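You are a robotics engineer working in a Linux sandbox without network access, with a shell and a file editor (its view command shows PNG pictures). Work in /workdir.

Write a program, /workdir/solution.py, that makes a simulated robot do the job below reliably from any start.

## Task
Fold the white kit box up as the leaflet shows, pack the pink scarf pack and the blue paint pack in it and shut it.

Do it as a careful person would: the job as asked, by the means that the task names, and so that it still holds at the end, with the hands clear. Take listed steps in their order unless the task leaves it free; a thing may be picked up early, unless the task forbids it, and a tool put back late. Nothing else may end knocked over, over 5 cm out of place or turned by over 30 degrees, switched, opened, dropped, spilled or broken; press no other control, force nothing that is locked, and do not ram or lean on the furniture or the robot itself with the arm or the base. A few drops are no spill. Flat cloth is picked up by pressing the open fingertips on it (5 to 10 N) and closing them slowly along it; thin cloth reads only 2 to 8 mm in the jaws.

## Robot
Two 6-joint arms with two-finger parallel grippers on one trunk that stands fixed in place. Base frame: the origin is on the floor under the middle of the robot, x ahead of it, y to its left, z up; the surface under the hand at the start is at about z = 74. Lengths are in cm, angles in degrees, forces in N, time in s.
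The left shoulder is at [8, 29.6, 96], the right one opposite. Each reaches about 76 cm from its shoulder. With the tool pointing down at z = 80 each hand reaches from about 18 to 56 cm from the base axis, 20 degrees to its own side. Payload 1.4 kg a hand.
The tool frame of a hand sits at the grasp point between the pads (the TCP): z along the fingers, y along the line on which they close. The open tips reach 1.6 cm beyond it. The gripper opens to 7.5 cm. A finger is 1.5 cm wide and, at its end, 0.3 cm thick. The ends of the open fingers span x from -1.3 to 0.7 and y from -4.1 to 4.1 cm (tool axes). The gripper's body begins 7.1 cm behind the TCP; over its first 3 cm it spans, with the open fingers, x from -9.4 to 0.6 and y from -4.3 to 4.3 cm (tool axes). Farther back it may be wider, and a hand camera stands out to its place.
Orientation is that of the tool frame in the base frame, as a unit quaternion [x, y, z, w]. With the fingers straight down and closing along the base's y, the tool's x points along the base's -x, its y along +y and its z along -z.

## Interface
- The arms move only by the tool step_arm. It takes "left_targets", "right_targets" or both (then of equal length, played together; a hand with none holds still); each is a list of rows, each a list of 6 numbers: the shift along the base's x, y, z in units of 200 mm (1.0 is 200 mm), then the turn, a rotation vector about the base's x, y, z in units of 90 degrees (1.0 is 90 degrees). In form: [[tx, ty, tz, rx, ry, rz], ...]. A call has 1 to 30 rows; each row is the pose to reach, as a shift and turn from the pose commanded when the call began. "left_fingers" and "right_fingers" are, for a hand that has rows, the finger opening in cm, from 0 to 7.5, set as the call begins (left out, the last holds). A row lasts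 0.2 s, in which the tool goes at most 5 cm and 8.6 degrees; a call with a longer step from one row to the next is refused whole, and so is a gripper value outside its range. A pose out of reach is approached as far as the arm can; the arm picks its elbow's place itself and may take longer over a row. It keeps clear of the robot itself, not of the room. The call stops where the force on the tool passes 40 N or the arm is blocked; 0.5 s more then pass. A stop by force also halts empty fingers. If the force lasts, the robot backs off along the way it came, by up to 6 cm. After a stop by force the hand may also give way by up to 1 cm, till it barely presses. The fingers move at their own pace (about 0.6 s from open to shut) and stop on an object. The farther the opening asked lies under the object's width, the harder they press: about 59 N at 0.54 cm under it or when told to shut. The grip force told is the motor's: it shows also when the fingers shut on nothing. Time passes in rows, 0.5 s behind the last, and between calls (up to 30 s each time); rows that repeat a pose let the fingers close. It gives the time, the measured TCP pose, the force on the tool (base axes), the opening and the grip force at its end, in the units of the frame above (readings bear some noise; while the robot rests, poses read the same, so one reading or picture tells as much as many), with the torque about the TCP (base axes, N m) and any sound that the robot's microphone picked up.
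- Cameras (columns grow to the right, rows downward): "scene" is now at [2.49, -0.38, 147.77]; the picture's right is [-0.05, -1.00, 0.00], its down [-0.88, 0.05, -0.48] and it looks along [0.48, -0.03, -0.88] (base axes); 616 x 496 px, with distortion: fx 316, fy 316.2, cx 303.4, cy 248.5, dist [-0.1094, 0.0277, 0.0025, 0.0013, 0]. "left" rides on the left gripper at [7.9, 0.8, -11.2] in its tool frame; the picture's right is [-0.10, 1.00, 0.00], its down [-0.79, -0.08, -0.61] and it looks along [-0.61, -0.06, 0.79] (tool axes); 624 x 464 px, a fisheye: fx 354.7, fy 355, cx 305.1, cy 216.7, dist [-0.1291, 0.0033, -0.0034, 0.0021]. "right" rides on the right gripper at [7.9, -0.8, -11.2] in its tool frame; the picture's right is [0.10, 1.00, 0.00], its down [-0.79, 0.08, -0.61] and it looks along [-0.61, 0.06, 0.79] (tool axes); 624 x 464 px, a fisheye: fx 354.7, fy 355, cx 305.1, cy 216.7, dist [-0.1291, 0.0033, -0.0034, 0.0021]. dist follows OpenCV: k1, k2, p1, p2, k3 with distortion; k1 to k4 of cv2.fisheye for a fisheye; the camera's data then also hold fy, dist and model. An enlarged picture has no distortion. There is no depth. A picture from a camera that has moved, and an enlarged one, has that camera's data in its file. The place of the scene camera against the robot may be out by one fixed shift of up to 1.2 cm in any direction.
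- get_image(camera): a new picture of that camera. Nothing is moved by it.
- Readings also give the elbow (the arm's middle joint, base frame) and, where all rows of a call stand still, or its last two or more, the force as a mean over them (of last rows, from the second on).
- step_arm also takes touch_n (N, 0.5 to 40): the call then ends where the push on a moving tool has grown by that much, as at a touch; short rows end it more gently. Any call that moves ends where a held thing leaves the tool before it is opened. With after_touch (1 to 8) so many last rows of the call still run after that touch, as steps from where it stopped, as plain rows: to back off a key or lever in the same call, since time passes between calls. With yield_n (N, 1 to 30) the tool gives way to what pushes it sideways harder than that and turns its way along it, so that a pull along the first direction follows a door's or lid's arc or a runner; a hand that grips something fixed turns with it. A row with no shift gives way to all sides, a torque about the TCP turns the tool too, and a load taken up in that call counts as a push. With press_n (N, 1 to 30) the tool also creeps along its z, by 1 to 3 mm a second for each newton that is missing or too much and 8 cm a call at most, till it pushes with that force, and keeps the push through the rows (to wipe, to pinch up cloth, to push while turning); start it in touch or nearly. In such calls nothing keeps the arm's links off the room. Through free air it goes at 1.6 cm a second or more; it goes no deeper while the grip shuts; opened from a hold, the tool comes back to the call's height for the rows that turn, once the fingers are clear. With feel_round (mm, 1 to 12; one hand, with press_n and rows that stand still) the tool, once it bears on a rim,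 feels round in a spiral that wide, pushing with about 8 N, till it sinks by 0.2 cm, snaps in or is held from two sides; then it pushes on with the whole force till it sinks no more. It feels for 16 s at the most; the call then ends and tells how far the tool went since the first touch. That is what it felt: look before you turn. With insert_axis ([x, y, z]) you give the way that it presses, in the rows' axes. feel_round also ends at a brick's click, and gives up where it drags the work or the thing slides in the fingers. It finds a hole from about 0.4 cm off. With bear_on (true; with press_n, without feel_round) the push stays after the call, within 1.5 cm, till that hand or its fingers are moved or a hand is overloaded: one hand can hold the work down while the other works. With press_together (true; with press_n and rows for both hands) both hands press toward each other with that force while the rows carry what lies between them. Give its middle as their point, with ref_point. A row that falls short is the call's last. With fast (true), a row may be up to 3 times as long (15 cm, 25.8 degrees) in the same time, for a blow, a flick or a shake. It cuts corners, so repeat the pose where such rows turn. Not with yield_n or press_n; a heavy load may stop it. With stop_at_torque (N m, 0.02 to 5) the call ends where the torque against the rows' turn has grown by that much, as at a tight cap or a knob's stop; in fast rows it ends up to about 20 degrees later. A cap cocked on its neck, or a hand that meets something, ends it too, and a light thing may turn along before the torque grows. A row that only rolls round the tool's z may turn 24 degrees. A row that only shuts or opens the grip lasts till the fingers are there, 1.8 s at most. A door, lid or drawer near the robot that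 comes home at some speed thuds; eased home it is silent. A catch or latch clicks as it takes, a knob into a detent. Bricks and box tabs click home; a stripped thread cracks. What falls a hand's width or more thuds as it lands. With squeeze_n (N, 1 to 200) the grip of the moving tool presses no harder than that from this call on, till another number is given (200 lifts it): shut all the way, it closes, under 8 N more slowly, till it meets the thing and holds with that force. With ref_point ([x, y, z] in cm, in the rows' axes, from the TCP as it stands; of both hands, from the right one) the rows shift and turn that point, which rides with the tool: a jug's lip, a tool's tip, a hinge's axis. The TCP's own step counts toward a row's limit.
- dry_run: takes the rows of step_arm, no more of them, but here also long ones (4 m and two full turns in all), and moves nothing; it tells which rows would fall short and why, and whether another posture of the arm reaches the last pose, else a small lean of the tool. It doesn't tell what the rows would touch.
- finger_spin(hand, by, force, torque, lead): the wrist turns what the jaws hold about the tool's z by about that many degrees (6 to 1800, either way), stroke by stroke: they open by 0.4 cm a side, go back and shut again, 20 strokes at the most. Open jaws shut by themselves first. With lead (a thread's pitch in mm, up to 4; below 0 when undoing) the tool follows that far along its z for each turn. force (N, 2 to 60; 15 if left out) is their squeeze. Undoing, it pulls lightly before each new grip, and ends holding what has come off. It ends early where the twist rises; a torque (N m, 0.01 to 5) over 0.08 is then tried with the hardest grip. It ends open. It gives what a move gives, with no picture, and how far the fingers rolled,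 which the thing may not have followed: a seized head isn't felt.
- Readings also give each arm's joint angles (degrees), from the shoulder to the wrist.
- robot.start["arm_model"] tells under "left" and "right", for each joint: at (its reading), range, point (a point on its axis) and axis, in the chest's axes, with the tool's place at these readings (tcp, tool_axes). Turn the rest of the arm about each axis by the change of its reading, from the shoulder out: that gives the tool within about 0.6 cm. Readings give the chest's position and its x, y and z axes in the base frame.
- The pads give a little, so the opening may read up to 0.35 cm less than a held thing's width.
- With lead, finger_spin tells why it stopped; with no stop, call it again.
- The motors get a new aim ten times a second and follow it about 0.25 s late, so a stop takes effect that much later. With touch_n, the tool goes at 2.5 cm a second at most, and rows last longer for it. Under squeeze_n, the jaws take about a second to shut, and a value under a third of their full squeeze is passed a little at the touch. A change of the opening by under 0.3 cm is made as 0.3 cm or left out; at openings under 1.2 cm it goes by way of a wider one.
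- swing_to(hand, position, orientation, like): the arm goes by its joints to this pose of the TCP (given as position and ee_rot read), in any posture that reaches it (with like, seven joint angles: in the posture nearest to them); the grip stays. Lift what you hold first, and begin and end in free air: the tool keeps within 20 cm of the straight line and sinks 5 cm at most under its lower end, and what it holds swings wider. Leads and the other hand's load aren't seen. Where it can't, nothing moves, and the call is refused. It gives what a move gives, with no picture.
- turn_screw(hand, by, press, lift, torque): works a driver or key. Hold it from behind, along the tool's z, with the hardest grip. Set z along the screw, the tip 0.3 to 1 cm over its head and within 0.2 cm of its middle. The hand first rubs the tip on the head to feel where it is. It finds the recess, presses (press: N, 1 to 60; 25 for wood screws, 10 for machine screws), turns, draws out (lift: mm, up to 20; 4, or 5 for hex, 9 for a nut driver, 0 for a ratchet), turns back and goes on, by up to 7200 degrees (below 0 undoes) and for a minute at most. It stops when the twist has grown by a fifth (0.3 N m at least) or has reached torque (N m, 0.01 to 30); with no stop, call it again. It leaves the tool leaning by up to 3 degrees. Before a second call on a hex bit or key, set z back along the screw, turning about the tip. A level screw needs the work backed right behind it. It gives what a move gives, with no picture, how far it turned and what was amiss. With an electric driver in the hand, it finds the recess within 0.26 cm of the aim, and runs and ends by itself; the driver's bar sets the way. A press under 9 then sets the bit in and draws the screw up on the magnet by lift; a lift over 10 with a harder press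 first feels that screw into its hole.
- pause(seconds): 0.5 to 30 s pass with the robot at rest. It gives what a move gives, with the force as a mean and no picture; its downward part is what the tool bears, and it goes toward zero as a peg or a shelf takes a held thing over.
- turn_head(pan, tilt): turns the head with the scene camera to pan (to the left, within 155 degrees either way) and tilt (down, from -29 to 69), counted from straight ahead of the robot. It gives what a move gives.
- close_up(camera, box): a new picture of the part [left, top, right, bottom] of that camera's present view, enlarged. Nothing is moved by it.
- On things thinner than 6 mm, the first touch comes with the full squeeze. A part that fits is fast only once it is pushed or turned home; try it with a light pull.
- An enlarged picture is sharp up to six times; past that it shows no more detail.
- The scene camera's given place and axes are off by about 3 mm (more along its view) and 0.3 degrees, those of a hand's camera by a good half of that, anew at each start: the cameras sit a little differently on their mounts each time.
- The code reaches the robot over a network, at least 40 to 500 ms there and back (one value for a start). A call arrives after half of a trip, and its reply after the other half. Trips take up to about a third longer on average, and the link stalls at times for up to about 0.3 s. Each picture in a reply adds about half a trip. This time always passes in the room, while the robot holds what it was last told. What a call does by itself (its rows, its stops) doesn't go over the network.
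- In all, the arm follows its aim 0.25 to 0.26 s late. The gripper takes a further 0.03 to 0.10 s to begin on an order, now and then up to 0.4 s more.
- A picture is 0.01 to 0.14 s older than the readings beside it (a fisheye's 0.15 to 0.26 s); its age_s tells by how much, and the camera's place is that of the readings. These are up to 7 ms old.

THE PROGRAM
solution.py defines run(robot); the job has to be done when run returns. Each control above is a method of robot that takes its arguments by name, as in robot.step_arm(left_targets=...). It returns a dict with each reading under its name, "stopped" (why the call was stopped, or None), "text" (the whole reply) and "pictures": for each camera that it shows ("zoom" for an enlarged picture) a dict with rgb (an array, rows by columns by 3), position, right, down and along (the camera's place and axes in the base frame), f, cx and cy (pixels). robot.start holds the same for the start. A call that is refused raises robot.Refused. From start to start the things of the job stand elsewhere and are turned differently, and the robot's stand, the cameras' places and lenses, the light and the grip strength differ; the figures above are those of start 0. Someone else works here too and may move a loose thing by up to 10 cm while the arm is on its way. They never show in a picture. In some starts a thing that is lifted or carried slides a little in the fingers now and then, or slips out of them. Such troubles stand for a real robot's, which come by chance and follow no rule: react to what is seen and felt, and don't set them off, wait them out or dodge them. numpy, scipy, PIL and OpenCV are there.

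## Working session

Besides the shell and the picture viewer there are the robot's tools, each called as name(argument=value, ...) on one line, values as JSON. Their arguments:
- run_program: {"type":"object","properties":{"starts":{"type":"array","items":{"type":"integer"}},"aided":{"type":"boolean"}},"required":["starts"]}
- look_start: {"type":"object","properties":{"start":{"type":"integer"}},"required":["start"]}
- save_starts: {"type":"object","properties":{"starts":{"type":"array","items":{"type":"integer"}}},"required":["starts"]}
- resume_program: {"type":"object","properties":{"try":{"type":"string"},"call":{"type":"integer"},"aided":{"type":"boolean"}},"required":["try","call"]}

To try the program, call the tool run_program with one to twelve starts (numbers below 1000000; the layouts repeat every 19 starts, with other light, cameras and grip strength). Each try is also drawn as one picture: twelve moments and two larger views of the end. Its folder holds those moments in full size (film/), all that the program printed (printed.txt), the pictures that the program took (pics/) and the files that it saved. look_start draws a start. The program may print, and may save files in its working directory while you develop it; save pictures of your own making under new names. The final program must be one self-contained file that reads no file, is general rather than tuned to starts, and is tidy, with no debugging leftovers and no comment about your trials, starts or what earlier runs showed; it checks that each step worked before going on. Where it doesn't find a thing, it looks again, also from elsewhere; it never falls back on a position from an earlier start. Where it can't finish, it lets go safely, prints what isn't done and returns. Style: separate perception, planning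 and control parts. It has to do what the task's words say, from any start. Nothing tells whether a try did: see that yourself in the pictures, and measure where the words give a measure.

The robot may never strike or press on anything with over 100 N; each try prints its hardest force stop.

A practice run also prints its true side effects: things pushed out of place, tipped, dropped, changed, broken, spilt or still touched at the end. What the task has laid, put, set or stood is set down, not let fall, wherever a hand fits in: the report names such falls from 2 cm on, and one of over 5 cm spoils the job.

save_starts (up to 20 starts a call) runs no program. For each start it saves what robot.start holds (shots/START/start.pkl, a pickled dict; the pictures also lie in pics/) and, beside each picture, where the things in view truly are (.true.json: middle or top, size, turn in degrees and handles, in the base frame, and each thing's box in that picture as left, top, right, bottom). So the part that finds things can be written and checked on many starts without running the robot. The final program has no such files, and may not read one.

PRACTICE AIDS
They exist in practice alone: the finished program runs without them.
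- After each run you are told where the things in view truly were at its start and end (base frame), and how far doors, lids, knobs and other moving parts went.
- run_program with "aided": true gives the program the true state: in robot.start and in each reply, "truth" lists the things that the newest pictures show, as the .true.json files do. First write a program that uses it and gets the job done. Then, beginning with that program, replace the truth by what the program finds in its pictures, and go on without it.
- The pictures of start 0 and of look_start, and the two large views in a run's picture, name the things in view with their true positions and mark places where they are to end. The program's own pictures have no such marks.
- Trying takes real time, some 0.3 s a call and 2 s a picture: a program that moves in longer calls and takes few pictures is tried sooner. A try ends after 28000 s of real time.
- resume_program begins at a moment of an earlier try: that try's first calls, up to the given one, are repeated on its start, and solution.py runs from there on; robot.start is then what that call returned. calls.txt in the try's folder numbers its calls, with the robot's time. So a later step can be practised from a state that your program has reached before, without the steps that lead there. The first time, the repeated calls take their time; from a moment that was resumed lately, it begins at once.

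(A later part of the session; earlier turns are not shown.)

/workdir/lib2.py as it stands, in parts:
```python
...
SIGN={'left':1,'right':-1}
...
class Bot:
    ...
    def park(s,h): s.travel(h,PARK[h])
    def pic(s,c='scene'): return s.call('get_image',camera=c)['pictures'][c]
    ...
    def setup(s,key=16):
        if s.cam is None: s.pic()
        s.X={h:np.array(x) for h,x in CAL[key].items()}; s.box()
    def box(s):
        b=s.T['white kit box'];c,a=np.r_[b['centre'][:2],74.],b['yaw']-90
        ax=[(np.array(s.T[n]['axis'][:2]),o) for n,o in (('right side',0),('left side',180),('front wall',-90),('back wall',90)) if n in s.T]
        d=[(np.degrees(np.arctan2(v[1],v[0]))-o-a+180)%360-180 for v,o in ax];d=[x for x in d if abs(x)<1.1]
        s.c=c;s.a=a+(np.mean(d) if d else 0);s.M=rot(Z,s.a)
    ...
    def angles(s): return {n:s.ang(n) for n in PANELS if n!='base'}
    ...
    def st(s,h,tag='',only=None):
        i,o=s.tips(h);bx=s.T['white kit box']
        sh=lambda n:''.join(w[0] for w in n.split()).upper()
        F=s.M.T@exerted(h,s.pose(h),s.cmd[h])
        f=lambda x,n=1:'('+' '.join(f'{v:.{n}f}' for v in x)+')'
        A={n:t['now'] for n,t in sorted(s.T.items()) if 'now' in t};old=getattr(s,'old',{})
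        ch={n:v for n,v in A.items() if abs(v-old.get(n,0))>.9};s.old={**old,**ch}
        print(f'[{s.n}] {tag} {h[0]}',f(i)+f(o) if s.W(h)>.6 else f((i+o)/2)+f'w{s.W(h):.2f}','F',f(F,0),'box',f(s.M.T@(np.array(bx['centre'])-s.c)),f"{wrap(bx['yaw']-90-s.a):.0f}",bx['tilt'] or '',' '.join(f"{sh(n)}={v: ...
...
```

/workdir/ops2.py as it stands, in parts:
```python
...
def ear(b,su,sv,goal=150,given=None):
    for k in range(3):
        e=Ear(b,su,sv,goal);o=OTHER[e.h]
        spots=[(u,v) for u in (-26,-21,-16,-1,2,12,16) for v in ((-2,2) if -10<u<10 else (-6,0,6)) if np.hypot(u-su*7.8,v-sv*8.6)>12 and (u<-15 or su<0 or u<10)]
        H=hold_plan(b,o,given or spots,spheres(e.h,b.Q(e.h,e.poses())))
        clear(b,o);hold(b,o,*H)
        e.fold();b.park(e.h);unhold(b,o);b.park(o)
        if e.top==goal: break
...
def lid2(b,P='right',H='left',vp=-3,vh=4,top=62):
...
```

```bash
cd /workdir; cat ops2.py; cat tools/mk.sh
```

```text
def lost(v): return float(np.nan_to_num(v,nan=-50).min())
def hold_plan(b,h,spots,avoid=None,P=None):
    best=None;P=box_points(b.angles()) if P is None else P
    opts=list(itertools.product((-20,-10,0,15,30),(-50,-40,-30,-15,0,15,30,40,50),range(-105,106,15)))
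    cost=np.array([.15*(abs(p-10)+abs(r))+.02*abs(s) for p,r,s in opts])
    for pt in spots:
        pt=np.r_[pt,.25][:3];w=b.B(*pt);az=np.degrees(np.arctan2(w[1]-30*SIGN[h],w[0]-6))-b.a
        L=np.array([down(az,p,r)@rot(Z,s) for p,r,s in opts]);tip=pt+0*L[:,0];R=b.M@L
        q,q9=[ik(h,b.B(*pt)+z*Z-R@TIP,R) for z in (0,8)]
        v=np.minimum(np.minimum(ease(h,q),ease(h,q9)),10*np.minimum(hand_gap(tip,L,0,P),hand_gap(tip+3*Z,L,0,P)))
        ok=v>0
        if avoid is not None: v[ok]=np.minimum(v[ok],np.nan_to_num(4*arm_gap(spheres(h,q[ok])[:,None],avoid).min(-1),nan=-50))
        t=np.minimum(v,12)*2+np.minimum(v,25)*.5-cost;i=t.argmax()
        if best is None or t[i]>best[0]: best=t[i],pt,L[i],opts[i],v[i]
    print('hold',h,round(best[4]),best[1],best[3]);return best[1:3]
def hold(b,h,pt,L,F=12):
    b.travel(h,b.P(h,(*pt[:2],9),L),0)
    b.go(h,[b.P(h,pt+.8*Z,L),b.P(h,pt-.25*Z,L)],step=2)
    b.go(h,b.P(h,b.tips(h)[0],L,F=-F*Z),step=1);b.st(h,'hold')
def unhold(b,h,along=False):
    b.go(h,b.pose(h),step=1);b.rel(h,-9*b.cmd[h][1][:,2] if along else 9*Z)
def clear(b,h):
    if np.linalg.norm(b.cmd[OTHER[h]][0]-PARK[OTHER[h]][0])>1: b.park(OTHER[h])
CREASE={'right side':((0,8.65),90,4.98),'left side':((0,-8.65),-90,4.98),'inner wall':((13.93,0),0,4.83),
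        'right lid wing':((-22,8.2),90,4.17),'left lid wing':((-22,-8.2),-90,4.17),'lid flap':((-28.56,0),180,4.17)}
class Crease:
    def __init__(s,b,name,hands=('left','right'),shift=0):
        s.b=b;s.name=name;o,a,s.L=CREASE[name];s.e=heading(a);s.t=np.cross(s.e,Z);s.a=a;best=None;b.box()
        for h,s.flip,s.pitch in itertools.product(hands,(1,-1),range(-20,36,5)):
            s.o=np.r_[o,0.]-shift*s.flip*s.t
            v=min(25,ease(h,b.Q(h,[(s.pt(y,z),s.R(r)) for y,z,r in ((2,0,0),(2,7,0),(2,2.5,45),(-2,2,45),(0,7,30))])).min())-abs(s.pitch)*.3
            if best is None or v>best[0]: best=v,h,s.flip,s.pitch,s.o
        s.v,s.h,s.flip,s.pitch,s.o=best;print(name,best)
    def pt(s,y,z): return s.o+y*s.e+z*Z
    def R(s,roll): return rot(s.t,roll)@down(s.a-90*s.flip,s.pitch)
    def P(s,y,z,roll,F=0,w=0,mid=False):
        return s.b.P(s.h,s.pt(y,z),s.R(roll),(0,-s.flip*w/2,1.6),-F*Z,(0,0,1.6) if mid else None)
    def inner(s): return (s.b.tips(s.h)[s.flip<0]-s.o)@s.e
    def now(s): return s.b.ang(s.name)+(s.b.ang('wall top') if s.name=='inner wall' else 0)
    def seat(s,d,sq,press):
        b,h=s.b,s.h;b.box();L=s.L*np.cos(np.radians(s.now()));W=min(7.4,L+d+1)
        clear(b,h);b.travel(h,s.P(-d-.2,7,0,0,W),W,floor=6.5)
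        b.go(h,[s.P(-d-.2,1,0,0,W),s.P(-d-.2,.2,-1,press,W,True)],step=2)
        b.go(h,s.P(-d,.2,-1,press,L+d+.1,True),0,squeeze_n=sq,hold=7);b.st(h,'seat')
    def lift(s,d=1.4,sq=14,press=18,top=48,turn=12):
        b,h=s.b,s.h;s.seat(d,sq,press);y=s.inner();w=b.W(h)
        b.go(h,[s.P(y,.2,t,press,w-t/80) for t in np.linspace(0,top,int(top/turn)+1)[1:]],turn=25,step=10,fast=True);b.st(h,'rolled')
        b.go(h,s.P(y,.3,top,4,7.4),7.4,hold=1)
        b.go(h,[s.P(y-.5,3,top*.8,0,7.4),s.P(y-1,7,0,0,7.4)]);b.st(h,'done')
    def pinch(s,d=.4):
        b,h=s.b,s.h;th=np.radians(s.now());s.seat(d,10,8);dep=s.L*np.sin(th)
        b.go(h,[s.P(s.L/2*np.cos(t),.2+s.L*np.sin(t)-dep,0,2) for t in np.linspace(th,np.pi/2,4)[1:]],0,squeeze_n=50,hold=3);b.st(h,'pinch')
        return s.L-dep
    def overfold(s,top=54,wait=20):
        b,h=s.b,s.h;r=s.pinch()
        arc=lambda t:s.P(-r*np.sin(np.radians(t)),.125+r*np.cos(np.radians(t)),t,2)
        b.go(h,[arc(t) for t in np.linspace(0,top,8)]);b.st(h,'over')
        b.call('pause',seconds=wait)
        b.go(h,[arc(t) for t in np.linspace(top,0,8)])
        b.go(h,b.cmd[h],2.5,hold=2)
        b.go(h,s.P(.2,8,0));b.st(h,'done')
    def fold(s,goal=78):
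        for k in range(6):
            if s.now()>goal: break
            s.lift() if s.now()<25 else s.overfold()
class Ear:
    def __init__(s,b,su,sv,goal=150,hands=('left','right')):
        s.b=b;s.su=su;s.sv=sv;b.box();best=None
        s.side='right side' if sv>0 else 'left side';s.name=s.side.split()[0]+(' front ear' if su>0 else ' back ear');s.wall=b.ang(s.side);s.now=b.ang(s.name)
        for h,s.flip,s.pitch,s.lead,s.top in itertools.product(hands,(1,-1),(-15,0,15,30),(0,20,40),range(goal,70,-20)):
            if s.flip<0 and s.pitch<0 or s.top<s.now+60 and s.top<goal: continue
            v=ease(h,b.Q(h,s.poses())).min()
            v=min(v,8)*4+min(v,20)*.3-.1*abs(s.pitch)-.15*s.lead-2*(s.flip<0)+.3*s.top
            if best is None or v>best[0]: best=v,h,s.flip,s.pitch,s.lead,s.top
        v,s.h,s.flip,s.pitch,s.lead,s.top=best;print(s.name,best[1:],ease(s.h,b.Q(s.h,s.poses())).min().round())
    def rest(s): return max(.67*s.top-8,min(s.now+s.lead,s.top))
    def poses(s): return [s.at(s.now+s.lead,4.5),s.at(s.rest(),4.5)]+[s.at(t) for t in np.linspace(s.now+s.lead,s.top,6)]
    def at(s,t,up=0,wall=None):
        """flip>0: gripper body toward the ear's free end"""
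        W=rot(X,s.sv*((s.wall if wall is None else wall)-90));az=(0 if s.su>0 else 180)-s.su*s.sv*t
        r,z=(3.4,2.4) if s.flip>0 else (4.4,2.8)
        return np.array([s.su*7.82,s.sv*8.65,.125])+W@(r*heading(az)+z*Z)+up*Z,W@down(az+90*(1-s.flip),s.pitch)
    def fold(s,wait=10):
        b,h=s.b,s.h;t0=s.now+s.lead
        first=lambda up:b.P(h,s.at(s.now+s.lead/2,up)[0],s.at(t0)[1])
        b.travel(h,first(4.5),4+s.lead/13,floor=6.5)
        b.go(h,first(0),step=2)
        b.go(h,b.P(h,*s.at(t0)),0,squeeze_n=40,hold=6);b.st(h,'pinch')
        b.go(h,[b.P(h,*s.at(t,wall=s.wall+(90-s.wall)*min(1,t/90))) for t in np.linspace(t0,s.top,10)]);b.st(h,'over')
        b.call('pause',seconds=wait)
        b.go(h,[b.P(h,*s.at(t)) for t in np.linspace(s.top,s.rest(),5)])
        b.go(h,b.cmd[h],3,hold=2)
        b.go(h,b.P(h,*s.at(s.rest(),4.5)));b.st(h,'done')
def ear(b,su,sv,goal=150,given=None):
    for k in range(3):
        e=Ear(b,su,sv,goal);o=OTHER[e.h]
        spots=[(u,v) for u in (-26,-21,-16,-1,2,12,16) for v in ((-2,2) if -10<u<10 else (-6,0,6)) if np.hypot(u-su*7.8,v-sv*8.6)>12 and (u<-15 or su<0 or u<10)]
        H=hold_plan(b,o,given or spots,spheres(e.h,b.Q(e.h,e.poses())))
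        clear(b,o);hold(b,o,*H)
        e.fold();b.park(e.h);unhold(b,o);b.park(o)
        if e.top==goal: break
def carry(b,goal,sides=(1,-1)):
    b.box();c0,a0=b.c.copy(),b.a;c1=np.r_[goal[:2],TABLE];best=None
    def world(pt,L,t):
        M=rot(Z,a0+(goal[2]-a0)*t);return c0+(c1-c0)*t+M@pt-M@L@TIP,M@L
    for h,sv,u,flip,pitch in itertools.product(SIGN,sides,(-4,0,4),(0,180),(-15,0,15,30)):
        W=rot(X,sv*(b.ang('right side' if sv>0 else 'left side')-90));pt=np.array([u,sv*8.65,.125])+W@[0,0,2.6];L=W@down(flip,pitch)
        w=[world(pt+up*Z,L,t) for t,up in ((0,5),(0,0),(.5,0),(1,0),(1,5))]
        v=min(25,ease(h,ik(h,np.array([x[0] for x in w]),np.array([x[1] for x in w]))).min())-.1*abs(pitch)-.2*abs(u)
        if best is None or v>best[0]: best=v,h,pt,L
    v,h,pt,L=best;print('carry',v,h,pt)
    clear(b,h);b.travel(h,b.aim(h,*world(pt+5*Z,L,0)),3.5,floor=6.5)
    b.go(h,b.aim(h,*world(pt,L,0)),step=2)
    b.go(h,b.cmd[h],0,squeeze_n=40,hold=5)
    b.go(h,[b.aim(h,*world(pt+.2*Z,L,t)) for t in np.linspace(0,1,6)]+[b.aim(h,*world(pt,L,1))],step=1.5,turn=3)
    b.go(h,b.cmd[h],3,hold=2)
    b.go(h,b.aim(h,*world(pt+5*Z,L,1)));b.box();print('carried',b.c,b.a)
def uz(a): return np.array([np.cos(np.radians(a)),0,np.sin(np.radians(a))])
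def ridge(al): return np.array([8.15,0,.125])+5.11*uz(al)
def face(al,psi,r):
    """point on the outer face of the inner wall, r from the first top hinge"""
    b1=min(psi,al+90);return ridge(al)+.67*uz(b1)+(r-.67)*uz(psi)+.125*uz(psi-90)
class Front:
    def __init__(s,b,flip=1,pitch=0,h='left'): s.b=b;s.flip=flip;s.pitch=pitch;s.h=h;s.v=2.*flip*Y
    def R(s,roll): return rot(-Y,roll)@down(-90*s.flip,s.pitch)
    def P(s,pt,roll,F=None,y=0): return s.b.P(s.h,pt+s.v,s.R(roll),(0,s.flip*y,1.6),F)
    def state(s): a=s.b.ang('front wall');return a,a+s.b.ang('wall top')+s.b.ang('inner wall')
    def grab(s,tilt=35,W=3):
        b,h=s.b,s.h;b.box();al,psi=s.state();E=ridge(al)+5.5*uz(psi)
        t=np.array([E[0]-max(0,E[2]-.8)*np.tan(np.radians(tilt))+.1,0,.35]);d=uz(90-tilt)
        b.travel(h,s.P(t+7*d+.4*X,-tilt,y=W/2),W,floor=5)
        b.go(h,[s.P(t+2*d+.4*X,-tilt,y=W/2),s.P(t+.4*X,-tilt,y=W/2),s.P(t-.4*X,-tilt,-X,y=W/2)],step=1.5);b.st(h,'under')
        r=np.linalg.norm(t-.4*X-ridge(al))
        b.go(h,[s.P(ridge(al)+r*uz(a),-tilt,y=W/2*(1-k)) for k,a in zip((.3,.7,1),np.linspace(10,90-tilt,3))],0,squeeze_n=40,hold=4);b.st(h,'pinched')
        s.r=r;return r
    def lead(s,path,tag,F=None):
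        s.b.go(s.h,[s.P(ridge(a)+s.r*uz(p),p-90,F) for a,p in path],step=2);s.b.st(s.h,tag)
    def push(s,al,psi,W=6,r=4.,tilt=-15,last=240,N=5):
        b,h=s.b,s.h;b.box();y=-W/2-.15
        def at(a,p,F=1,gap=0,y=y):
            n=uz(p-90);roll=np.interp(p,(100,170),(tilt,0));pull=np.interp(p,(170,225),(0,3))
            return s.P(face(a,p,r)+gap*n,roll,F*(-np.interp(p,(110,160),(2.5,N))*n+pull*uz(p)),y)
        b.travel(h,s.P(face(al,psi,r)+[1.5,0,5],tilt,y=y),W)
        b.go(h,[at(al,psi,0,1.2),at(al,psi,0)],step=2)
        p0=min(psi+92-al,175)
        b.go(h,[at(al+(90-al)*k,psi+(p0-psi)*k,k) for k in (.3,.6,1)],step=1.5);b.st(h,'up')
        b.go(h,[at(90,p) for p in np.linspace(p0,180,4)],step=1.5);b.st(h,'180')
        b.go(h,[at(90,p) for p in np.linspace(180,last,6)],step=1);b.st(h,'deep')
        z=b.tips(h)[0][2]
        b.go(h,s.P(np.array([7.8,0,z]),0,-4*Z),0,squeeze_n=12,hold=8);b.st(h,'shut')
        z=b.tips(h)[0][2]
        b.go(h,s.P(np.array([7.8,0,z]),0),0,squeeze_n=30,hold=3);b.st(h,'30')
        b.go(h,s.P(np.array([7.8,0,z]),0),0,squeeze_n=200,hold=3);b.st(h,'60')
        b.go(h,s.P(np.array([7.8,0,z]),0,-10*Z),hold=3);b.st(h,'down')
        b.go(h,s.P(np.array([7.8,0,z]),0),3,hold=2);b.rel(h,7*Z);b.st(h,'done')
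def pk(b,n):
    t=b.T[n];print(n,t['centre'],t['yaw'],t['tilt']);return np.array(t['centre']),t['yaw'],t['size']
def drag(b,n,goal,F=5):
    c,yaw,size=pk(b,n);best=None
    for h,d,p,s in itertools.product(SIGN,(-4,0,4),range(0,65,5),(0,)):
        pt=c+d*heading(yaw)+size[2]/2*Z;g=np.r_[goal,pt[2]];az=lambda x:np.degrees(np.arctan2(x[1]-30*SIGN[h],x[0]-6))
        w=[(pt+5*Z,down(az(pt),p)),(pt,down(az(pt),p)),(g,down(az(pt),p))]
        v=min(12,min(ease(h,ik(h,a-R@TIP,R)) for a,R in w))-.05*p-.3*np.linalg.norm(pt-g)
        if best is None or v>best[0]: best=v,h,pt,g,w[0][1],p,d
    v,h,pt,g,R,p,d=best;print('drag',v,h,p,d)
    A=lambda x,F=None:b.aim(h,x-R@TIP,R,F)
    clear(b,h);b.travel(h,A(pt+5*Z),0,floor=6.5)
    b.go(h,A(pt+.6*Z),step=2);b.go(h,A(pt+.3*Z,-F*Z),step=.7);b.st(h,'press')
    b.go(h,[A(pt+(g-pt)*k+.3*Z,-F*Z+2*unit(g-pt)) for k in np.linspace(0,1,6)],step=1.5);b.st(h,'dragged')
    b.go(h,A(g+5*Z));b.park(h);b.pic();pk(b,n)
def put(b,n,slots,sq=10):
    b.box();c,yaw,size=pk(b,n);best=None;P=box_points(b.angles())
    for h,fl,pitch,d,(su,sv,sa),f2 in itertools.product(SIGN,(0,180),range(-10,50,5),(-3,0,3),slots,(0,180)):
        R=down(yaw+fl,pitch);tip=c+d*heading(yaw+fl);tip[2]=TABLE+.45+.7*np.sin(np.radians(abs(pitch)))
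        L=down(sa+f2,pitch);t2=np.array([su,sv,tip[2]-TABLE+.25])+d*heading(sa+f2)
        v=min(ease(h,ik(h,tip+z*Z-R@TIP,R)) for z in (0,6));v=min(v,ease(h,b.Q(h,[(t2,L),(t2+7*Z,L)])).min())
        if v<3: continue
        v=min(v,15*hand_gap(t2,L,size[1]+1.2,P))
        sc=min(v,10)*3-.1*abs(pitch)-abs(d)
        if best is None or sc>best[0]: best=sc,v,h,pitch,d,tip,R,t2,L,(su,sv,sa)
    sc,v,h,pitch,d,tip,R,t2,L,slot=best;print('put',v,h,pitch,d,slot)
    A=lambda x:b.aim(h,x-R@TIP,R)
    clear(b,h);b.travel(h,A(tip+6*Z),7.4,floor=6)
    b.go(h,A(tip),step=2);b.go(h,A(tip),0,squeeze_n=sq,hold=7);print('grip',b.W(h),b.r[h+'_gripper_force'])
    b.go(h,A(tip+6.5*Z),step=2);pk(b,n)
    b.travel(h,b.P(h,t2+6.5*Z,L),floor=6);b.st(h,'over')
    b.go(h,b.P(h,t2,L),step=1.5);b.st(h,'down');pk(b,n)
    b.go(h,b.cmd[h],size[1]+1.2,hold=2);b.go(h,b.P(h,t2+7*Z,L),step=2);b.park(h);b.pic()
    print(b.M.T@(pk(b,n)[0]-b.c));return slot
def stride(L,A,s,th):
    """roll and opening with the inner tip A inside the crease and the outer pad on the flap"""
    t=np.radians(th);n=.125*np.array([np.sin(t),-np.cos(t)])+[A,-.125];d=np.array([np.cos(t),np.sin(t)])
    e=L*d+n;w=np.sqrt(max(e@e-s*s,.01));roll=np.degrees(np.arctan2(e[1],e[0])-np.arctan2(s,w))
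    if th>90+roll: e=(L-s)*d+n;w=np.linalg.norm(e);roll=np.degrees(np.arctan2(e[1],e[0]))
    return roll,w
def astride(c,top,A,s=1.8,F=10,wait=10,step=12,verbose=True):
    b,h=c.b,c.h;b.box();th=c.now();roll,w=stride(c.L,A,s,th);W=min(7.4,w+.8);print('astride',th,roll,w)
    clear(b,h);b.travel(h,c.P(-A,7,roll*.5,0,W),W,floor=6.5)
    b.go(h,[c.P(-A,1,roll,0,W),c.P(-A,.25,roll,F,W)],step=2);b.st(h,'down')
    for t in np.linspace(th,top,int((top-th)/step)+2)[1:]:
        roll,w=stride(c.L,A,s,t);b.go(h,c.P(-A,.25,roll,F,w),w-.1,squeeze_n=25)
        if verbose: b.st(h,f'{t:.0f}')
    b.call('pause',seconds=wait);b.st(h,'held')
    for t in np.linspace(top,.67*top-11,4)[1:]:
        roll,w=stride(c.L,A,s,t);b.go(h,c.P(-A,.25,roll,F/2,w),min(7.4,w+.3))
    b.go(h,c.P(-A,.5,roll,0,w+1),min(7.4,w+1));b.go(h,c.P(-A,7,roll*.5,0,w+1));b.st(h,'done')

def lidpt(be,la,d,dep):
    """point d from the lid hinge and dep inside the lid"""
    a=180-be-la;return np.array([-8.15,0,.125])+5.11*uz(180-be)+d*uz(a)+dep*uz(a-90)
def raise_lid(b,h='right',sv=-1,sq=10,p0=30,top=92):
    b.box();d,dep=11.3,2.9;v=sv*(8.2+dep*np.cos(np.radians(b.ang('left lid wing' if sv<0 else 'right lid wing'))))*Y
    at=np.array([0,0,.7])
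    def P(be,la=0,up=0,pitch=None): 
        L=down(0,p0*(1-be/top) if pitch is None else pitch);return b.P(h,lidpt(be,la,d,dep)+v-up*L[:,2],L,at)
    path=[(lidpt(be,0,d,dep)+v,down(0,p0*(1-be/top))) for be in np.linspace(0,top,6)]
    o=OTHER[h];H=hold_plan(b,o,[(3,y,2.05) for y in (-3,0,3)],spheres(h,b.Q(h,path)),np.r_[box_points(b.angles()),box_points({**b.angles(),'back wall':90,'lid':15})])
    hold(b,o,*H,F=8)
    b.travel(h,P(0,0,5),2.5,floor=6.5);b.go(h,P(0),step=2);b.go(h,P(0),0,squeeze_n=sq,hold=6);b.st(h,'pinch')
    for a0,a1 in ((0,30),(30,60),(60,top)):
        b.go(h,[P(be,min(be/2,8)) for be in np.linspace(a0,a1,4)[1:]],step=2);b.st(h,'up')
    b.call('pause',seconds=10)
    pe=0
    b.go(h,[P(be,8*(be-50)/42,pitch=pe) for be in np.linspace(top,50,5)[1:]],step=2);b.st(h,'back')
    b.go(h,b.cmd[h],2,hold=2);b.st(h,'open');b.go(h,P(50,0,6,pe));b.st(h,'off')
def fold2(c,goal):
    for k in range(8):
        th=c.now()
        if th>goal-6: break
        if th<26: c.lift();continue
        s=min(1.5,c.L*np.sin(np.radians(th)));A=max(a for a in np.arange(1.5,c.L+.5,.1) if stride(c.L,a,s,th)[1]<6.9)
        top=max(t for t in np.arange(th,(goal+11)/.67+6,2) if all(stride(c.L,A,s,x)[0]<42 for x in np.arange(th,t+1,2)))
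        print('A',A,'top',top);astride(c,top,A,s,wait=10 if top>140 else 2,verbose=False)
def stride(L,A,r,th):
    def vec(r,th): t=np.radians(th);return r*np.array([np.cos(t),np.sin(t)])+.125*np.array([np.sin(t),-np.cos(t)])+[A,-.125]
    tip=vec(r,max(th,122));roll=np.degrees(np.arctan2(tip[1],tip[0]))
    if th>=122: return roll,np.linalg.norm(tip)
    roll=np.interp(th,(72,122),(8,roll));return roll,vec(L,th)@heading(roll)[:2]
def fold2(c,goal):
    for k in range(8):
        th=c.now()
        if th>goal-6: break
        if th<26: c.lift()
        elif th<60: c.overfold(32,3)
        else: astride(c,(goal+11)/.67+3,4.4,2.5,verbose=False)
def raise_lid(b,h='right',sv=-1,sq=10,p0=30,p1=20,top=75):
    b.box();d,dep=11.3,2.9;v=sv*(8.2+dep*np.cos(np.radians(b.ang('left lid wing' if sv<0 else 'right lid wing'))))*Y
    at=np.array([0,0,.7])
    def P(be,la=0,up=0,pitch=None): 
        L=down(0,p0+(p1-p0)*be/top if pitch is None else pitch);return b.P(h,lidpt(be,la,d,dep)+v-up*L[:,2],L,at)
    path=[(lidpt(be,0,d,dep)+v,down(0,p0+(p1-p0)*be/top)) for be in np.linspace(0,top,6)]
    o=OTHER[h];H=hold_plan(b,o,[(3,y,2.05) for y in (-3,0,3)],spheres(h,b.Q(h,path)),np.concatenate([box_points({**b.angles(),'back wall':90,'lid':la}) for la in (15,25,35,42)]))
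    hold(b,o,*H,F=9)
    b.travel(h,P(0,0,5),2.5,floor=6.5);b.go(h,P(0),step=2);b.go(h,P(0),0,squeeze_n=sq,hold=6);b.st(h,'pinch')
    b.go(h,[P(be,min(be/2,10)) for be in np.linspace(0,top,10)[1:]],step=2);b.st(h,'up')
    b.call('pause',seconds=10);r=.67*top-11
    b.go(h,[P(be,10*(be-r)/(top-r),pitch=p1) for be in np.linspace(top,r,5)[1:]],step=2);b.st(h,'back')
    b.go(h,b.cmd[h],2,hold=2);b.st(h,'open');b.go(h,P(r,0,6,p1));b.st(h,'off')
def close_lid(b,h='right',flip=1,lean=32):
    b.box();be,la=b.ang('back wall'),b.ang('lid');L=rot(-Y,lean)@down(90*flip);z=L[:,2];n=np.cross(z,Y)
    print('n',n);v=0*Y
    def hook(be,la,gap=0,up=0): return b.P(h,lidpt(be,la,15.4,-.1)+v+(2.5-up)*z-(.55+gap)*n,L)
    def tip(be,la,d=12.9,R=0,N=0): return b.P(h,lidpt(be,la,d,-.35)+v,L,F=-R*uz(180-be-la)+N*uz(90-be-la))
    b.travel(h,hook(be,la,1.5,6),0);b.go(h,[hook(be,la,1.5),hook(be,la)],step=2);b.st(h,'hook')
    b.go(h,[hook(be+(58-be)*k,la+(8-la)*k) for k in (.5,1)],step=1.5);b.st(h,'ramp')
    b.go(h,[tip(x,10,R=1) for x in (65,72,80)],step=1.5);b.st(h,'up')
    b.go(h,[tip(*x,R=1,N=1) for x in [(88,12),(90,20),(90,30),(90,42)]],step=1.5);b.st(h,'over');b.call('pause',seconds=10);print('MARK',b.n)
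    o=OTHER[h];unhold(b,o,True);b.park(o);b.st(h,'alone')
    for path in ([(88,50)],[(86,62),(84,72)],[(84,78),(84,84)],[(86,88),(90,90)]):
        b.go(h,[tip(*x,R=2*np.sin(np.radians(sum(x))),N=1) for x in path],step=1.5);b.st(h,str(path[-1]))
    for N in (4,8,14):
        b.go(h,tip(90,90,N=N),step=1);b.st(h,f'N{N}')
    b.call('pause',seconds=10)
    b.go(h,tip(90,90),step=1);b.rel(h,3*Z,step=1);b.st(h,'up3');b.rel(h,6*Z,step=1);b.st(h,'up9');b.park(h);b.st(h,'parked')
def close_part(b,h='right',flip=-1,lean=28):
    b.box();be,la=b.ang('back wall'),b.ang('lid');L=rot(-Y,lean)@down(90*flip);z=L[:,2];n=np.cross(z,Y);v=0*Y
    def hook(be,la,gap=0,up=0): return b.P(h,lidpt(be,la,15.4,-.1)+v+(2.5-up)*z-(.55+gap)*n,L)
    def tip(be,la,d=12.9,R=0,N=0): return b.P(h,lidpt(be,la,d,-.35)+v,L,F=-R*uz(180-be-la)+N*uz(90-be-la))
    b.travel(h,hook(be,la,1.5,6),0);b.go(h,[hook(be,la,1.5),hook(be,la)],step=2)
    b.go(h,[hook(be+(58-be)*k,la+(8-la)*k) for k in (.5,1)],step=1.5)
    b.go(h,[tip(x,10,R=1) for x in (65,72,80)],step=1.5)
    b.go(h,[tip(*x,R=1,N=1) for x in [(88,12),(90,20),(90,30),(90,42)]],step=1.5);b.st(h,'over');print('MARK',b.n)
    o=OTHER[h];unhold(b,o,True);b.park(o)
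    for path in ([(88,50)],[(86,62),(84,72)]):
        b.go(h,[tip(*x,R=2*np.sin(np.radians(sum(x))),N=1) for x in path],step=1.5);b.st(h,str(path[-1]))
def Lp(lean,flip=-1): return rot(-Y,lean)@down(90*flip)
def lid1(b,P='right',H='left',vp=-3,vh=4,top=62):
    b.box();W=np.array([7.81,vh,3.4])
    b.travel(H,b.P(H,W+5*Z,Lp(0)),3.2,floor=6.5);b.go(H,b.P(H,W,Lp(0)),step=2);b.go(H,b.cmd[H],0,squeeze_n=50,hold=6)
    b.go(H,b.P(H,b.tips(H)[0]/2+b.tips(H)[1]/2,Lp(0),F=-8*Z),step=1);b.st(H,'hold')
    def at(al,lean,up=0,F=None):
        L=Lp(lean);return b.P(P,lidpt(.52*al,.48*al,15.3,0)+vp*Y-(1.5+up)*L[:,2],L,F=F)
    b.travel(P,b.P(P,(-29.2,vp,7),Lp(0)),4,floor=6.5);b.go(P,b.P(P,(-29.2,vp,1.7),Lp(0)),step=2)
    b.go(P,at(0,0),0,squeeze_n=30,hold=6);b.st(P,'pinch')
    for a0,a1 in ((0,top/2),(top/2,top)):
        b.go(P,[at(a,-a*.22) for a in np.linspace(a0,a1,4)[1:]],step=2);b.st(P,'up')
    b.go(P,[at(a,-a*.2) for a in np.linspace(top,24,5)[1:]],step=2);b.st(P,'back')
    b.go(P,b.cmd[P],3,hold=2);b.go(P,at(24,-7,5),step=2);b.st(P,'off')
    be,la=b.ang('back wall'),b.ang('lid')
    def hook(be,la,lean,gap=0,up=0):
        L=Lp(lean);z=L[:,2];return b.P(P,lidpt(be,la,15.4,-.1)+vp*Y+(2.5-up)*z-(.55+gap)*np.cross(z,Y),L)
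    def tip(be,la,d=12.9,R=0,N=0): return b.P(P,lidpt(be,la,d,-.35)+vp*Y,Lp(28),F=-R*uz(180-be-la)+N*uz(90-be-la))
    b.go(P,[hook(be,la,12,2,8),hook(be,la,12,2)],0,step=2.5);b.go(P,hook(be,la,12),step=1);b.st(P,'hook')
    b.go(P,[hook(be+(52-be)*k,la+(14-la)*k,12+16*k) for k in (.25,.5,.75,1)],step=1.5);b.st(P,'ramp')
    b.go(P,[tip(x,14,R=1) for x in (60,68,76)],step=1.5);b.st(P,'up')
    b.go(P,[tip(*x,R=1,N=1) for x in [(88,14),(90,22),(90,28)]],step=1.5);b.st(P,'over');print('MARK',b.n)
    b.go(H,b.P(H,W,Lp(0)),2.5,hold=2);b.go(H,[b.P(H,W+3*Z,Lp(0))],step=1.5);b.go(H,b.P(H,W+3*Z,Lp(-30)),0);b.st(P,'free')
    S=np.array([7.7,vh,5.4]);b.go(H,b.P(H,S+.1*Z,Lp(-30)),step=1);b.go(H,b.P(H,S+.1*Z,Lp(-30),F=-10*Z),step=1);b.st(H,'stand')
    for path in ([(90,40),(90,50)],[(89,60),(88,70)]):
        b.go(P,[tip(*x,R=1,N=1) for x in path],step=1.5);b.st(P,str(path[-1]))
    print('MARK',b.n)
def fork(b,H,g,vh=4,F=None,df=1.5,up=0,**kw):
    c,s=np.cos(np.radians(g)),np.sin(np.radians(g));W=.92*c+df*s+.2*(g>0);L=Lp(-g)
    return b.P(H,np.array([8.28,vh,5.36-df])-W/2*np.array([c,0,-s])-up*L[:,2],L,F=F),W
def lid2(b,P='right',H='left',vp=-3,vh=4,top=62):
    b.box()
    b.travel(H,fork(b,H,0,up=5)[0],3.2,floor=6.5);b.go(H,fork(b,H,0,df=2)[0],step=2);b.go(H,b.cmd[H],0,squeeze_n=50,hold=6)
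    b.go(H,fork(b,H,0,df=2,F=-6*Z)[0],step=1);b.st(H,'hold')
    def at(al,lean,up=0,F=None):
        L=Lp(lean);return b.P(P,lidpt(.6*al,.4*al,15.3,0)+vp*Y-(1.5+up)*L[:,2],L,F=F)
    b.travel(P,b.P(P,(-29.2,vp,7),Lp(0)),4,floor=6.5);b.go(P,b.P(P,(-29.2,vp,1.7),Lp(0)),step=2)
    b.go(P,at(0,0),0,squeeze_n=30,hold=6);b.st(P,'pinch')
    for a0,a1 in ((0,top/2),(top/2,top)):
        b.go(P,[at(a,-a*.22,F=3*uz(180-.9*a)) for a in np.linspace(a0,a1,4)[1:]],step=2);b.pic();b.st(P,'up')
    b.go(P,[at(a,-a*.2) for a in np.linspace(top,24,5)[1:]],step=2)
    b.go(P,b.cmd[P],3,hold=2);b.go(P,at(24,-7,5),step=2);b.pic();b.st(P,'off')
    be,la=b.ang('back wall'),b.ang('lid')
    def hook(be,la,lean,gap=0,up=0):
        L=Lp(lean);z=L[:,2];return b.P(P,lidpt(be,la,15.4,-.1)+vp*Y+(4-up)*z-(.7+gap)*np.cross(z,Y),L)
    def tip(be,la,d=11,R=0,N=0): return b.P(P,lidpt(be,la,d,-.35)+vp*Y,Lp(28),F=-R*uz(180-be-la)*-1+N*uz(90-be-la))
    b.go(P,[hook(be,la,12,2,10),hook(be,la,12,2)],0,step=2.5);b.go(P,hook(be,la,12),step=1);b.st(P,'hook')
    b.go(P,[hook(be+(44-be)*k,la+(18-la)*k,12+16*k) for k in (.25,.5,.75,1)],step=1.5);b.pic();b.st(P,'ramp')
    b.go(P,[tip(*x,R=.5,N=1) for x in ((52,20),(60,22),(68,24))],step=1.5);b.pic();b.st(P,'up')
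    b.go(P,[tip(*x,R=1,N=1.5) for x in [(78,26),(88,28),(90,30)]],step=1.5);b.pic();b.st(P,'over');print('MARK',b.n)
    b.go(H,fork(b,H,0,df=2)[0],1.5,hold=2);b.go(H,[fork(b,H,g)[0] for g in (0,15,30)],fork(b,H,30)[1],step=1.5,turn=5);b.st(H,'fork')
    for path in ([(90,40),(90,50)],[(90,62)]):
        b.go(P,[tip(*x,R=1,N=2) for x in path],step=1.5);b.pic();b.st(P,str(path[-1]))
    print('MARK',b.n)
    for la,g in ((66,15),(69,0)):
        w,W=fork(b,H,g,df=1.2);b.move(**{P:tip(90,la,R=1,N=2),H:w,H[0]+'f':W if g else 0},step=1,turn=4,squeeze_n=30,hold=3);b.st(P,'tuck');b.st(H,'tuck')
    b.go(P,tip(90,78,N=5),step=1);b.st(P,'in');print('MARK',b.n)
    b.go(H,fork(b,H,0,df=1.2)[0],1.3,hold=2);b.move(**{P:tip(90,84,N=5),H:fork(b,H,-0,df=1.2,up=2)[0]},step=.5);b.st(P,'out')
    b.go(H,fork(b,H,15,up=8)[0]);b.go(P,tip(90,90,N=12),step=1);b.st(P,'shut')
    b.go(P,tip(90,90),step=1);b.rel(P,8*Z);b.park(P);b.park(H);b.pic();b.st(P,'end')
#!/bin/bash
cd /workdir; cat lib2.py ops2.py - > solution.py; python3 -m py_compile solution.py
```

```bash
cd /workdir; tools/mk.sh <<'E'
def exp(b):
    b.setup(16); b.pic(); b.box(); print(b.c,b.a,b.angles())
    for h in SIGN: b.park(h)
    for sv in (1,-1):
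        ear(b,-1,sv,150,given=[(7.8,-4,5.4),(7.8,4,5.4),(7.8,0,5.4),(-22,0),(-26,0),(-22,-5*sv)])
        b.pic(); b.st('left','ear')
    print('MARK',b.n)
E
ls runs | tail -3; tail -5 runs/051_start16/calls.txt
```

```text
054_start16
055_start16
056_start16
438 937.3 s step_arm
439 940.3 s step_arm
440 941.1 s step_arm
441 942.4 s step_arm
442 942.5 s close_up
```

resume_program(try="051", call=420, aided=true)

```text
refused: try: one of 045_start16, 046_start16, 047_start16, 048_start16, 049_start16, 050_start16, 051_start16, 052_start16, 053_start16, 054_start16, 055_start16, 056_start16
```

resume_program(try="051_start16", call=420, aided=true)

```text
start 16: the program ran to its end; ended at 989 s after 38 calls; force stops 0; side effects: none; picture: runs/057_start16/film.png
truly, at the start (base frame, cm): white kit box middle [40.0, -0.3, 74.1], turned 141.0 degrees; pink scarf pack middle [65.1, -1.8, 75.0], turned 87.0 degrees; white kit box inside top [39.9, -0.4, 74.3], turned 141.0 degrees; blue paint pack middle [65.9, 16.3, 74.9], turned -165.0 degrees; white kit box back wall middle [33.3, -8.7, 74.1], turned to -0.0 degrees (shut 90.0, open 0.0); white kit box right front ear middle [38.0, 15.1, 74.1], turned to -0.0 degrees (shut 90.0, open 0.0); white kit box lid middle [26.9, -16.6, 74.1], turned to 0.0 degrees (shut 90.0, open 0.0); white kit box right back ear middle [24.6, -1.6, 74.1], turned to 0.0 degrees (shut 90.0, open 0.0); white kit box right side middle [31.2, 6.7, 74.1], turned to 0.0 degrees (shut 90.0, open 0.0); white kit box left back ear middle [42.0, -15.7, 74.1], turned to 0.0 degrees (shut 90.0, open 0.0); white kit box right lid wing middle [18.7, -10.5, 74.1], turned to 0.0 degrees (shut 90.0, open 0.0);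 white kit box left lid wing middle [34.6, -23.3, 74.1], turned to 0.0 degrees (shut 90.0, open 0.0); white kit box front wall middle [46.7, 8.0, 74.1], turned to -0.0 degrees (shut 90.0, open 0.0); white kit box wall top middle [48.5, 10.3, 74.1], turned to -0.0 degrees (shut 90.0, open 0.0); white kit box inner wall middle [50.3, 12.5, 74.1], turned to -0.0 degrees (shut 90.0, open 0.0); white kit box lid flap middle [20.8, -24.2, 74.1], turned to 0.0 degrees (shut 90.0, open 0.0)
truly, at the end (base frame, cm): white kit box middle [42.3, 5.4, 74.2], turned 151.0 degrees; pink scarf pack middle [42.1, 5.2, 75.3], turned 149.0 degrees; white kit box inside top [42.2, 5.3, 74.3], turned 151.0 degrees; blue paint pack middle [44.6, 8.9, 75.2], turned 149.0 degrees; kit box leaflet middle [49.0, -30.0, 87.3], turned -132.0 degrees; white kit box lid flap middle [28.0, -20.2, 76.1], turned to 68.0 degrees (shut 90.0, open 0.0); white kit box left lid wing middle [39.2, -17.2, 76.1], turned to 86.0 degrees (shut 90.0, open 0.0); white kit box right front ear middle [41.1, 15.0, 76.7], turned to 89.6 degrees (shut 90.0, open 0.0); white kit box lid middle [32.1, -12.9, 74.1], turned to 0.0 degrees (shut 90.0, open 0.0); white kit box right side middle [34.8, 9.6, 76.7], turned to 89.7 degrees (shut 90.0, open 0.0); white kit box right lid wing middle [24.7, -9.1, 76.1], turned to 86.8 degrees (shut 90.0, open 0.0); white kit box wall top middle [46.1, 12.3, 79.2], turned to 94.0 degrees (shut 90.0, open 0.0); white kit box front wall middle [46.3, 12.5, 76.7], turned to 89.5 degrees (shut 90.0, open 0.0); white kit box inner wall middle [46.0, 11.9, 76.7], turned to 85.1 degrees (shut 90.0, open 0.0); white kit box right back ear middle [33.5, 1.5, 76.7], turned to 91.9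 degrees (shut 90.0, open 0.0); white kit box back wall middle [37.1, -4.0, 74.2], turned to -0.0 degrees (shut 90.0, open 0.0)
truly, parts that move: white kit box back wall turns from 90 (shut) to 0 (open) degrees: -0 at the start, -0.4 to 0.5 on the way, -0 at the end; white kit box right front ear turns from 90 (shut) to 0 (open) degrees: -0 at the start, -0 to 89.6 on the way, 89.6 at the end; white kit box lid turns from 90 (shut) to 0 (open) degrees: 0 at the start, 0 to 0.3 on the way, 0 at the end; white kit box right back ear turns from 90 (shut) to 0 (open) degrees: 0 at the start, 0 to 153.6 on the way, 91.9 at the end; white kit box right side turns from 90 (shut) to 0 (open) degrees: 0 at the start, 0 to 89.7 on the way, 89.7 at the end; white kit box left back ear turns from 90 (shut) to 0 (open) degrees: 0 at the start, 0 to 149.4 on the way, 89.3 at the end; white kit box right lid wing turns from 90 (shut) to 0 (open) degrees: 0 at the start, 0 to 86.9 on the way, 86.8 at the end; white kit box left lid wing turns from 90 (shut) to 0 (open) degrees: 0 at the start, 0 to 86.1 on the way, 86 at the end
[42.3  5.5 74. ] 60.61098853367966 {'front wall': 89.5, 'wall top': 94.2, 'inner wall': 85.0, 'back wall': 0, 'lid': -0.0, 'lid flap': 68.1, 'right side': 89.7, 'right front ear': 89.6, 'right back ear': 0, 'right lid wing': 86.9, 'left side': 84, 'left front ear': 0, 'left back ear': 81.5, 'left lid wing': 86.1}
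right back ear ('left', 1, 0, 0, 150) 24.0
hold right 7 [-26.     0.     0.25] (15, 15, 60)
[6] hold r (-26.1 -0.0 0.1)w0.00 F (-0 0 -11) box (0.0 0.0 0.1) 0  FW=90 IW=85 LBE=82 LLW=86 LS=90 LF=68 RBE=81 RFE=90 RLW=87 RS=90 WT=94
[10] pinch l (-11.4 8.6 2.5)w0.00 F (-0 -0 -0) box (0.0 0.0 0.1) 0  
[11] over l (-5.4 6.3 2.4)w0.00 F (1 1 1) box (0.0 0.0 0.1) 0  RBE=153
[15] done l (-9.4 5.2 6.8)(-6.4 5.3 6.8) F (1 -1 1) box (0.0 0.0 0.2) 0  RBE=94
[20] ear l (20.1 27.0 22.2)(22.6 28.6 22.2) F (0 0 1) box (0.0 0.0 0.2) 0  RBE=92
left back ear ('right', 1, 0, 20, 150) 20.0
hold left 7 [-22.     5.     0.25] (30, -15, 30)
[23] hold l (-22.2 5.0 0.6)w0.00 F (-0 -0 -12) box (-0.1 -0.0 0.2) 0  
[27] pinch r (-7.0 -5.3 2.8)w0.21 F (0 -0 -1) box (-0.1 -0.0 0.2) 0  LBE=102
[28] over r (-4.8 -7.0 2.6)w0.21 F (-0 0 -0) box (-0.1 -0.0 0.2) 0 1 LBE=149
[32] done r (-5.8 -5.5 6.8)(-8.7 -4.9 6.9) F (0 0 0) box (-0.1 -0.0 0.2) 0  LBE=89
[38] ear l (21.2 27.8 22.1)w0.00 F (0 0 1) box (-0.1 -0.0 0.2) 0  
MARK 38
```

```bash
cd /workdir; tools/mk.sh <<'E'
def exp(b):
    b.setup(16); b.pic(); b.box()
    lid2(b)
E
tail -2 runs/057_start16/calls.txt
```

```text
457 988.5 s step_arm
458 988.5 s get_image
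```

resume_program(try="057_start16", call=458, aided=true)

```text
start 16: the program ran to its end; ended at 1046 s after 42 calls; force stops 0; side effects: none; picture: runs/058_start16/film.png
truly, at the start (base frame, cm): white kit box middle [40.0, -0.3, 74.1], turned 141.0 degrees; pink scarf pack middle [65.1, -1.8, 75.0], turned 87.0 degrees; white kit box inside top [39.9, -0.4, 74.3], turned 141.0 degrees; blue paint pack middle [65.9, 16.3, 74.9], turned -165.0 degrees; white kit box back wall middle [33.3, -8.7, 74.1], turned to -0.0 degrees (shut 90.0, open 0.0); white kit box right front ear middle [38.0, 15.1, 74.1], turned to -0.0 degrees (shut 90.0, open 0.0); white kit box lid middle [26.9, -16.6, 74.1], turned to 0.0 degrees (shut 90.0, open 0.0); white kit box right back ear middle [24.6, -1.6, 74.1], turned to 0.0 degrees (shut 90.0, open 0.0); white kit box right side middle [31.2, 6.7, 74.1], turned to 0.0 degrees (shut 90.0, open 0.0); white kit box left back ear middle [42.0, -15.7, 74.1], turned to 0.0 degrees (shut 90.0, open 0.0); white kit box right lid wing middle [18.7, -10.5, 74.1], turned to 0.0 degrees (shut 90.0, open 0.0); white kit box left lid wing middle [34.6, -23.3, 74.1], turned to 0.0 degrees (shut 90.0, open 0.0); white kit box front wall middle [46.7, 8.0, 74.1], turned to -0.0 degrees (shut 90.0, open 0.0); white kit box wall top middle [48.5, 10.3, 74.1], turned to -0.0 degrees (shut 90.0, open 0.0); white kit box inner wall middle [50.3, 12.5, 74.1], turned to -0.0 degrees (shut 90.0, open 0.0); white kit box lid flap middle [20.8, -24.2, 74.1], turned to 0.0 degrees (shut 90.0, open 0.0)
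truly, at the end (base frame, cm): white kit box middle [42.3, 5.3, 74.1], turned 151.0 degrees; pink scarf pack middle [42.0, 5.1, 75.3], turned 149.0 degrees; white kit box inside top [42.2, 5.2, 74.3], turned 151.0 degrees; blue paint pack middle [44.5, 8.8, 75.2], turned 149.0 degrees; white kit box lid flap middle [28.4, -19.5, 80.4], turned to 68.6 degrees (shut 90.0, open 0.0); kit box leaflet middle [49.0, -30.0, 87.3], turned -132.0 degrees; white kit box left lid wing middle [39.5, -16.7, 78.8], turned to 86.0 degrees (shut 90.0, open 0.0); white kit box lid middle [32.2, -12.7, 76.8], turned to -0.8 degrees (shut 90.0, open 0.0); white kit box right front ear middle [41.1, 15.0, 76.7], turned to 89.6 degrees (shut 90.0, open 0.0); white kit box right lid wing middle [25.0, -8.6, 78.8], turned to 86.8 degrees (shut 90.0, open 0.0); white kit box right side middle [34.7, 9.5, 76.7], turned to 89.7 degrees (shut 90.0, open 0.0); white kit box wall top middle [46.1, 12.2, 79.2], turned to 93.4 degrees (shut 90.0, open 0.0); white kit box front wall middle [46.2, 12.5, 76.7], turned to 89.5 degrees (shut 90.0, open 0.0); white kit box inner wall middle [45.9, 11.8, 76.7], turned to 85.8 degrees (shut 90.0, open 0.0); white kit box back wall middle [37.1, -4.0, 74.7], turned to 12.5 degrees (shut 90.0, open 0.0); white kit box left back ear middle [43.5, -4.4, 76.7], turned to 89.2 degrees (shut 90.0, open 0.0)
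truly, parts that move: white kit box back wall turns from 90 (shut) to 0 (open) degrees: -0 at the start, -0.4 to 43.3 on the way, 12.5 at the end; white kit box right front ear turns from 90 (shut) to 0 (open) degrees: -0 at the start, -0 to 90 on the way, 89.6 at the end; white kit box lid turns from 90 (shut) to 0 (open) degrees: 0 at the start, -0.8 to 10.9 on the way, -0.8 at the end; white kit box right back ear turns from 90 (shut) to 0 (open) degrees: 0 at the start, 0 to 153.6 on the way, 91.8 at the end; white kit box right side turns from 90 (shut) to 0 (open) degrees: 0 at the start, 0 to 89.7 on the way, 89.7 at the end; white kit box left back ear turns from 90 (shut) to 0 (open) degrees: 0 at the start, 0 to 149.4 on the way, 89.2 at the end; white kit box right lid wing turns from 90 (shut) to 0 (open) degrees: 0 at the start, 0 to 86.9 on the way, 86.8 at the end; white kit box left lid wing turns from 90 (shut) to 0 (open) degrees: 0 at the start, 0 to 86.1 on the way, 86 at the end
[5] hold l (7.3 4.0 3.6)(8.2 4.0 3.5) F (0 0 -7) box (0.0 0.0 0.1) 0  FW=90 IW=87 LBE=89 LLW=86 LS=90 LF=68 RBE=92 RFE=90 RLW=87 RS=90 WT=94
[8] pinch r (-28.7 -2.8 1.7)w0.23 F (-0 -0 -1) box (0.0 0.0 0.2) 0  LF=89
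[10] up r (-26.7 -2.6 11.0)w0.23 F (-2 0 2) box (-0.1 0.0 0.4) 0 1 FW=90 L=11 LF=68
[12] up r (-20.3 -2.6 18.5)w0.23 F (-1 0 1) box (-0.2 -0.0 0.4) 0 2 BW=43 LF=48
[16] off r (-27.9 -2.8 14.1)(-24.9 -2.8 13.8) F (-0 -0 1) box (-0.1 0.0 0.2) 0  FW=90 L=-0 LF=69
[18] hook r (-23.1 -2.8 10.0)w0.00 F (-0 0 -0) box (-0.1 0.0 0.2) 0  BW=13
[20] ramp r (-18.0 -2.9 13.2)w0.00 F (-0 0 1) box (-0.1 0.0 0.2) 0  
[22] up r (-9.5 -3.0 16.5)w0.00 F (-0 0 -0) box (-0.1 0.0 0.2) 0  
[24] over r (-2.0 -3.0 15.8)w0.00 F (0 -0 -1) box (-0.1 0.0 0.2) 0  
MARK 24
[26] fork l (6.7 4.1 4.9)(8.3 4.1 4.1) F (-0 -0 -0) box (-0.1 0.0 0.1) 0  WT=92
[28] (90, 50) r (0.7 -2.9 13.0)w0.00 F (0 0 -1) box (-0.1 0.0 0.1) 0  
[30] (90, 62) r (1.7 -2.8 10.8)w0.00 F (0 0 -1) box (-0.1 0.0 0.1) 0  
MARK 30
[31] tuck r (2.1 -2.9 10.2)w0.00 F (0 0 -1) box (-0.2 -0.0 0.1) 0  
[31] tuck l (6.9 4.2 4.5)(8.3 4.2 4.1) F (0 -0 -0) box (-0.2 -0.0 0.1) 0  
[32] tuck r (2.3 -2.9 9.6)w0.00 F (-0 0 -1) box (-0.1 -0.0 0.1) 0  BW=12 IW=86 WT=95
[32] tuck l (7.2 4.2 4.3)(8.1 4.2 4.3) F (1 -0 -1) box (-0.1 -0.0 0.1) 0  
[33] in r (1.1 -2.5 5.7)w0.00 F (-0 0 -0) box (-0.1 -0.0 0.1) 0  
MARK 33
[35] out r (1.0 -2.5 4.5)w0.00 F (-0 0 -1) box (-0.1 -0.0 0.1) 0  WT=93
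[37] shut r (-0.8 -2.1 2.0)w0.00 F (1 0 -6) box (-0.1 -0.0 0.1) 0  
[42] end r (-44.8 -8.6 22.4)w0.00 F (-0 -0 -1) box (-0.1 -0.0 0.1) 0
```

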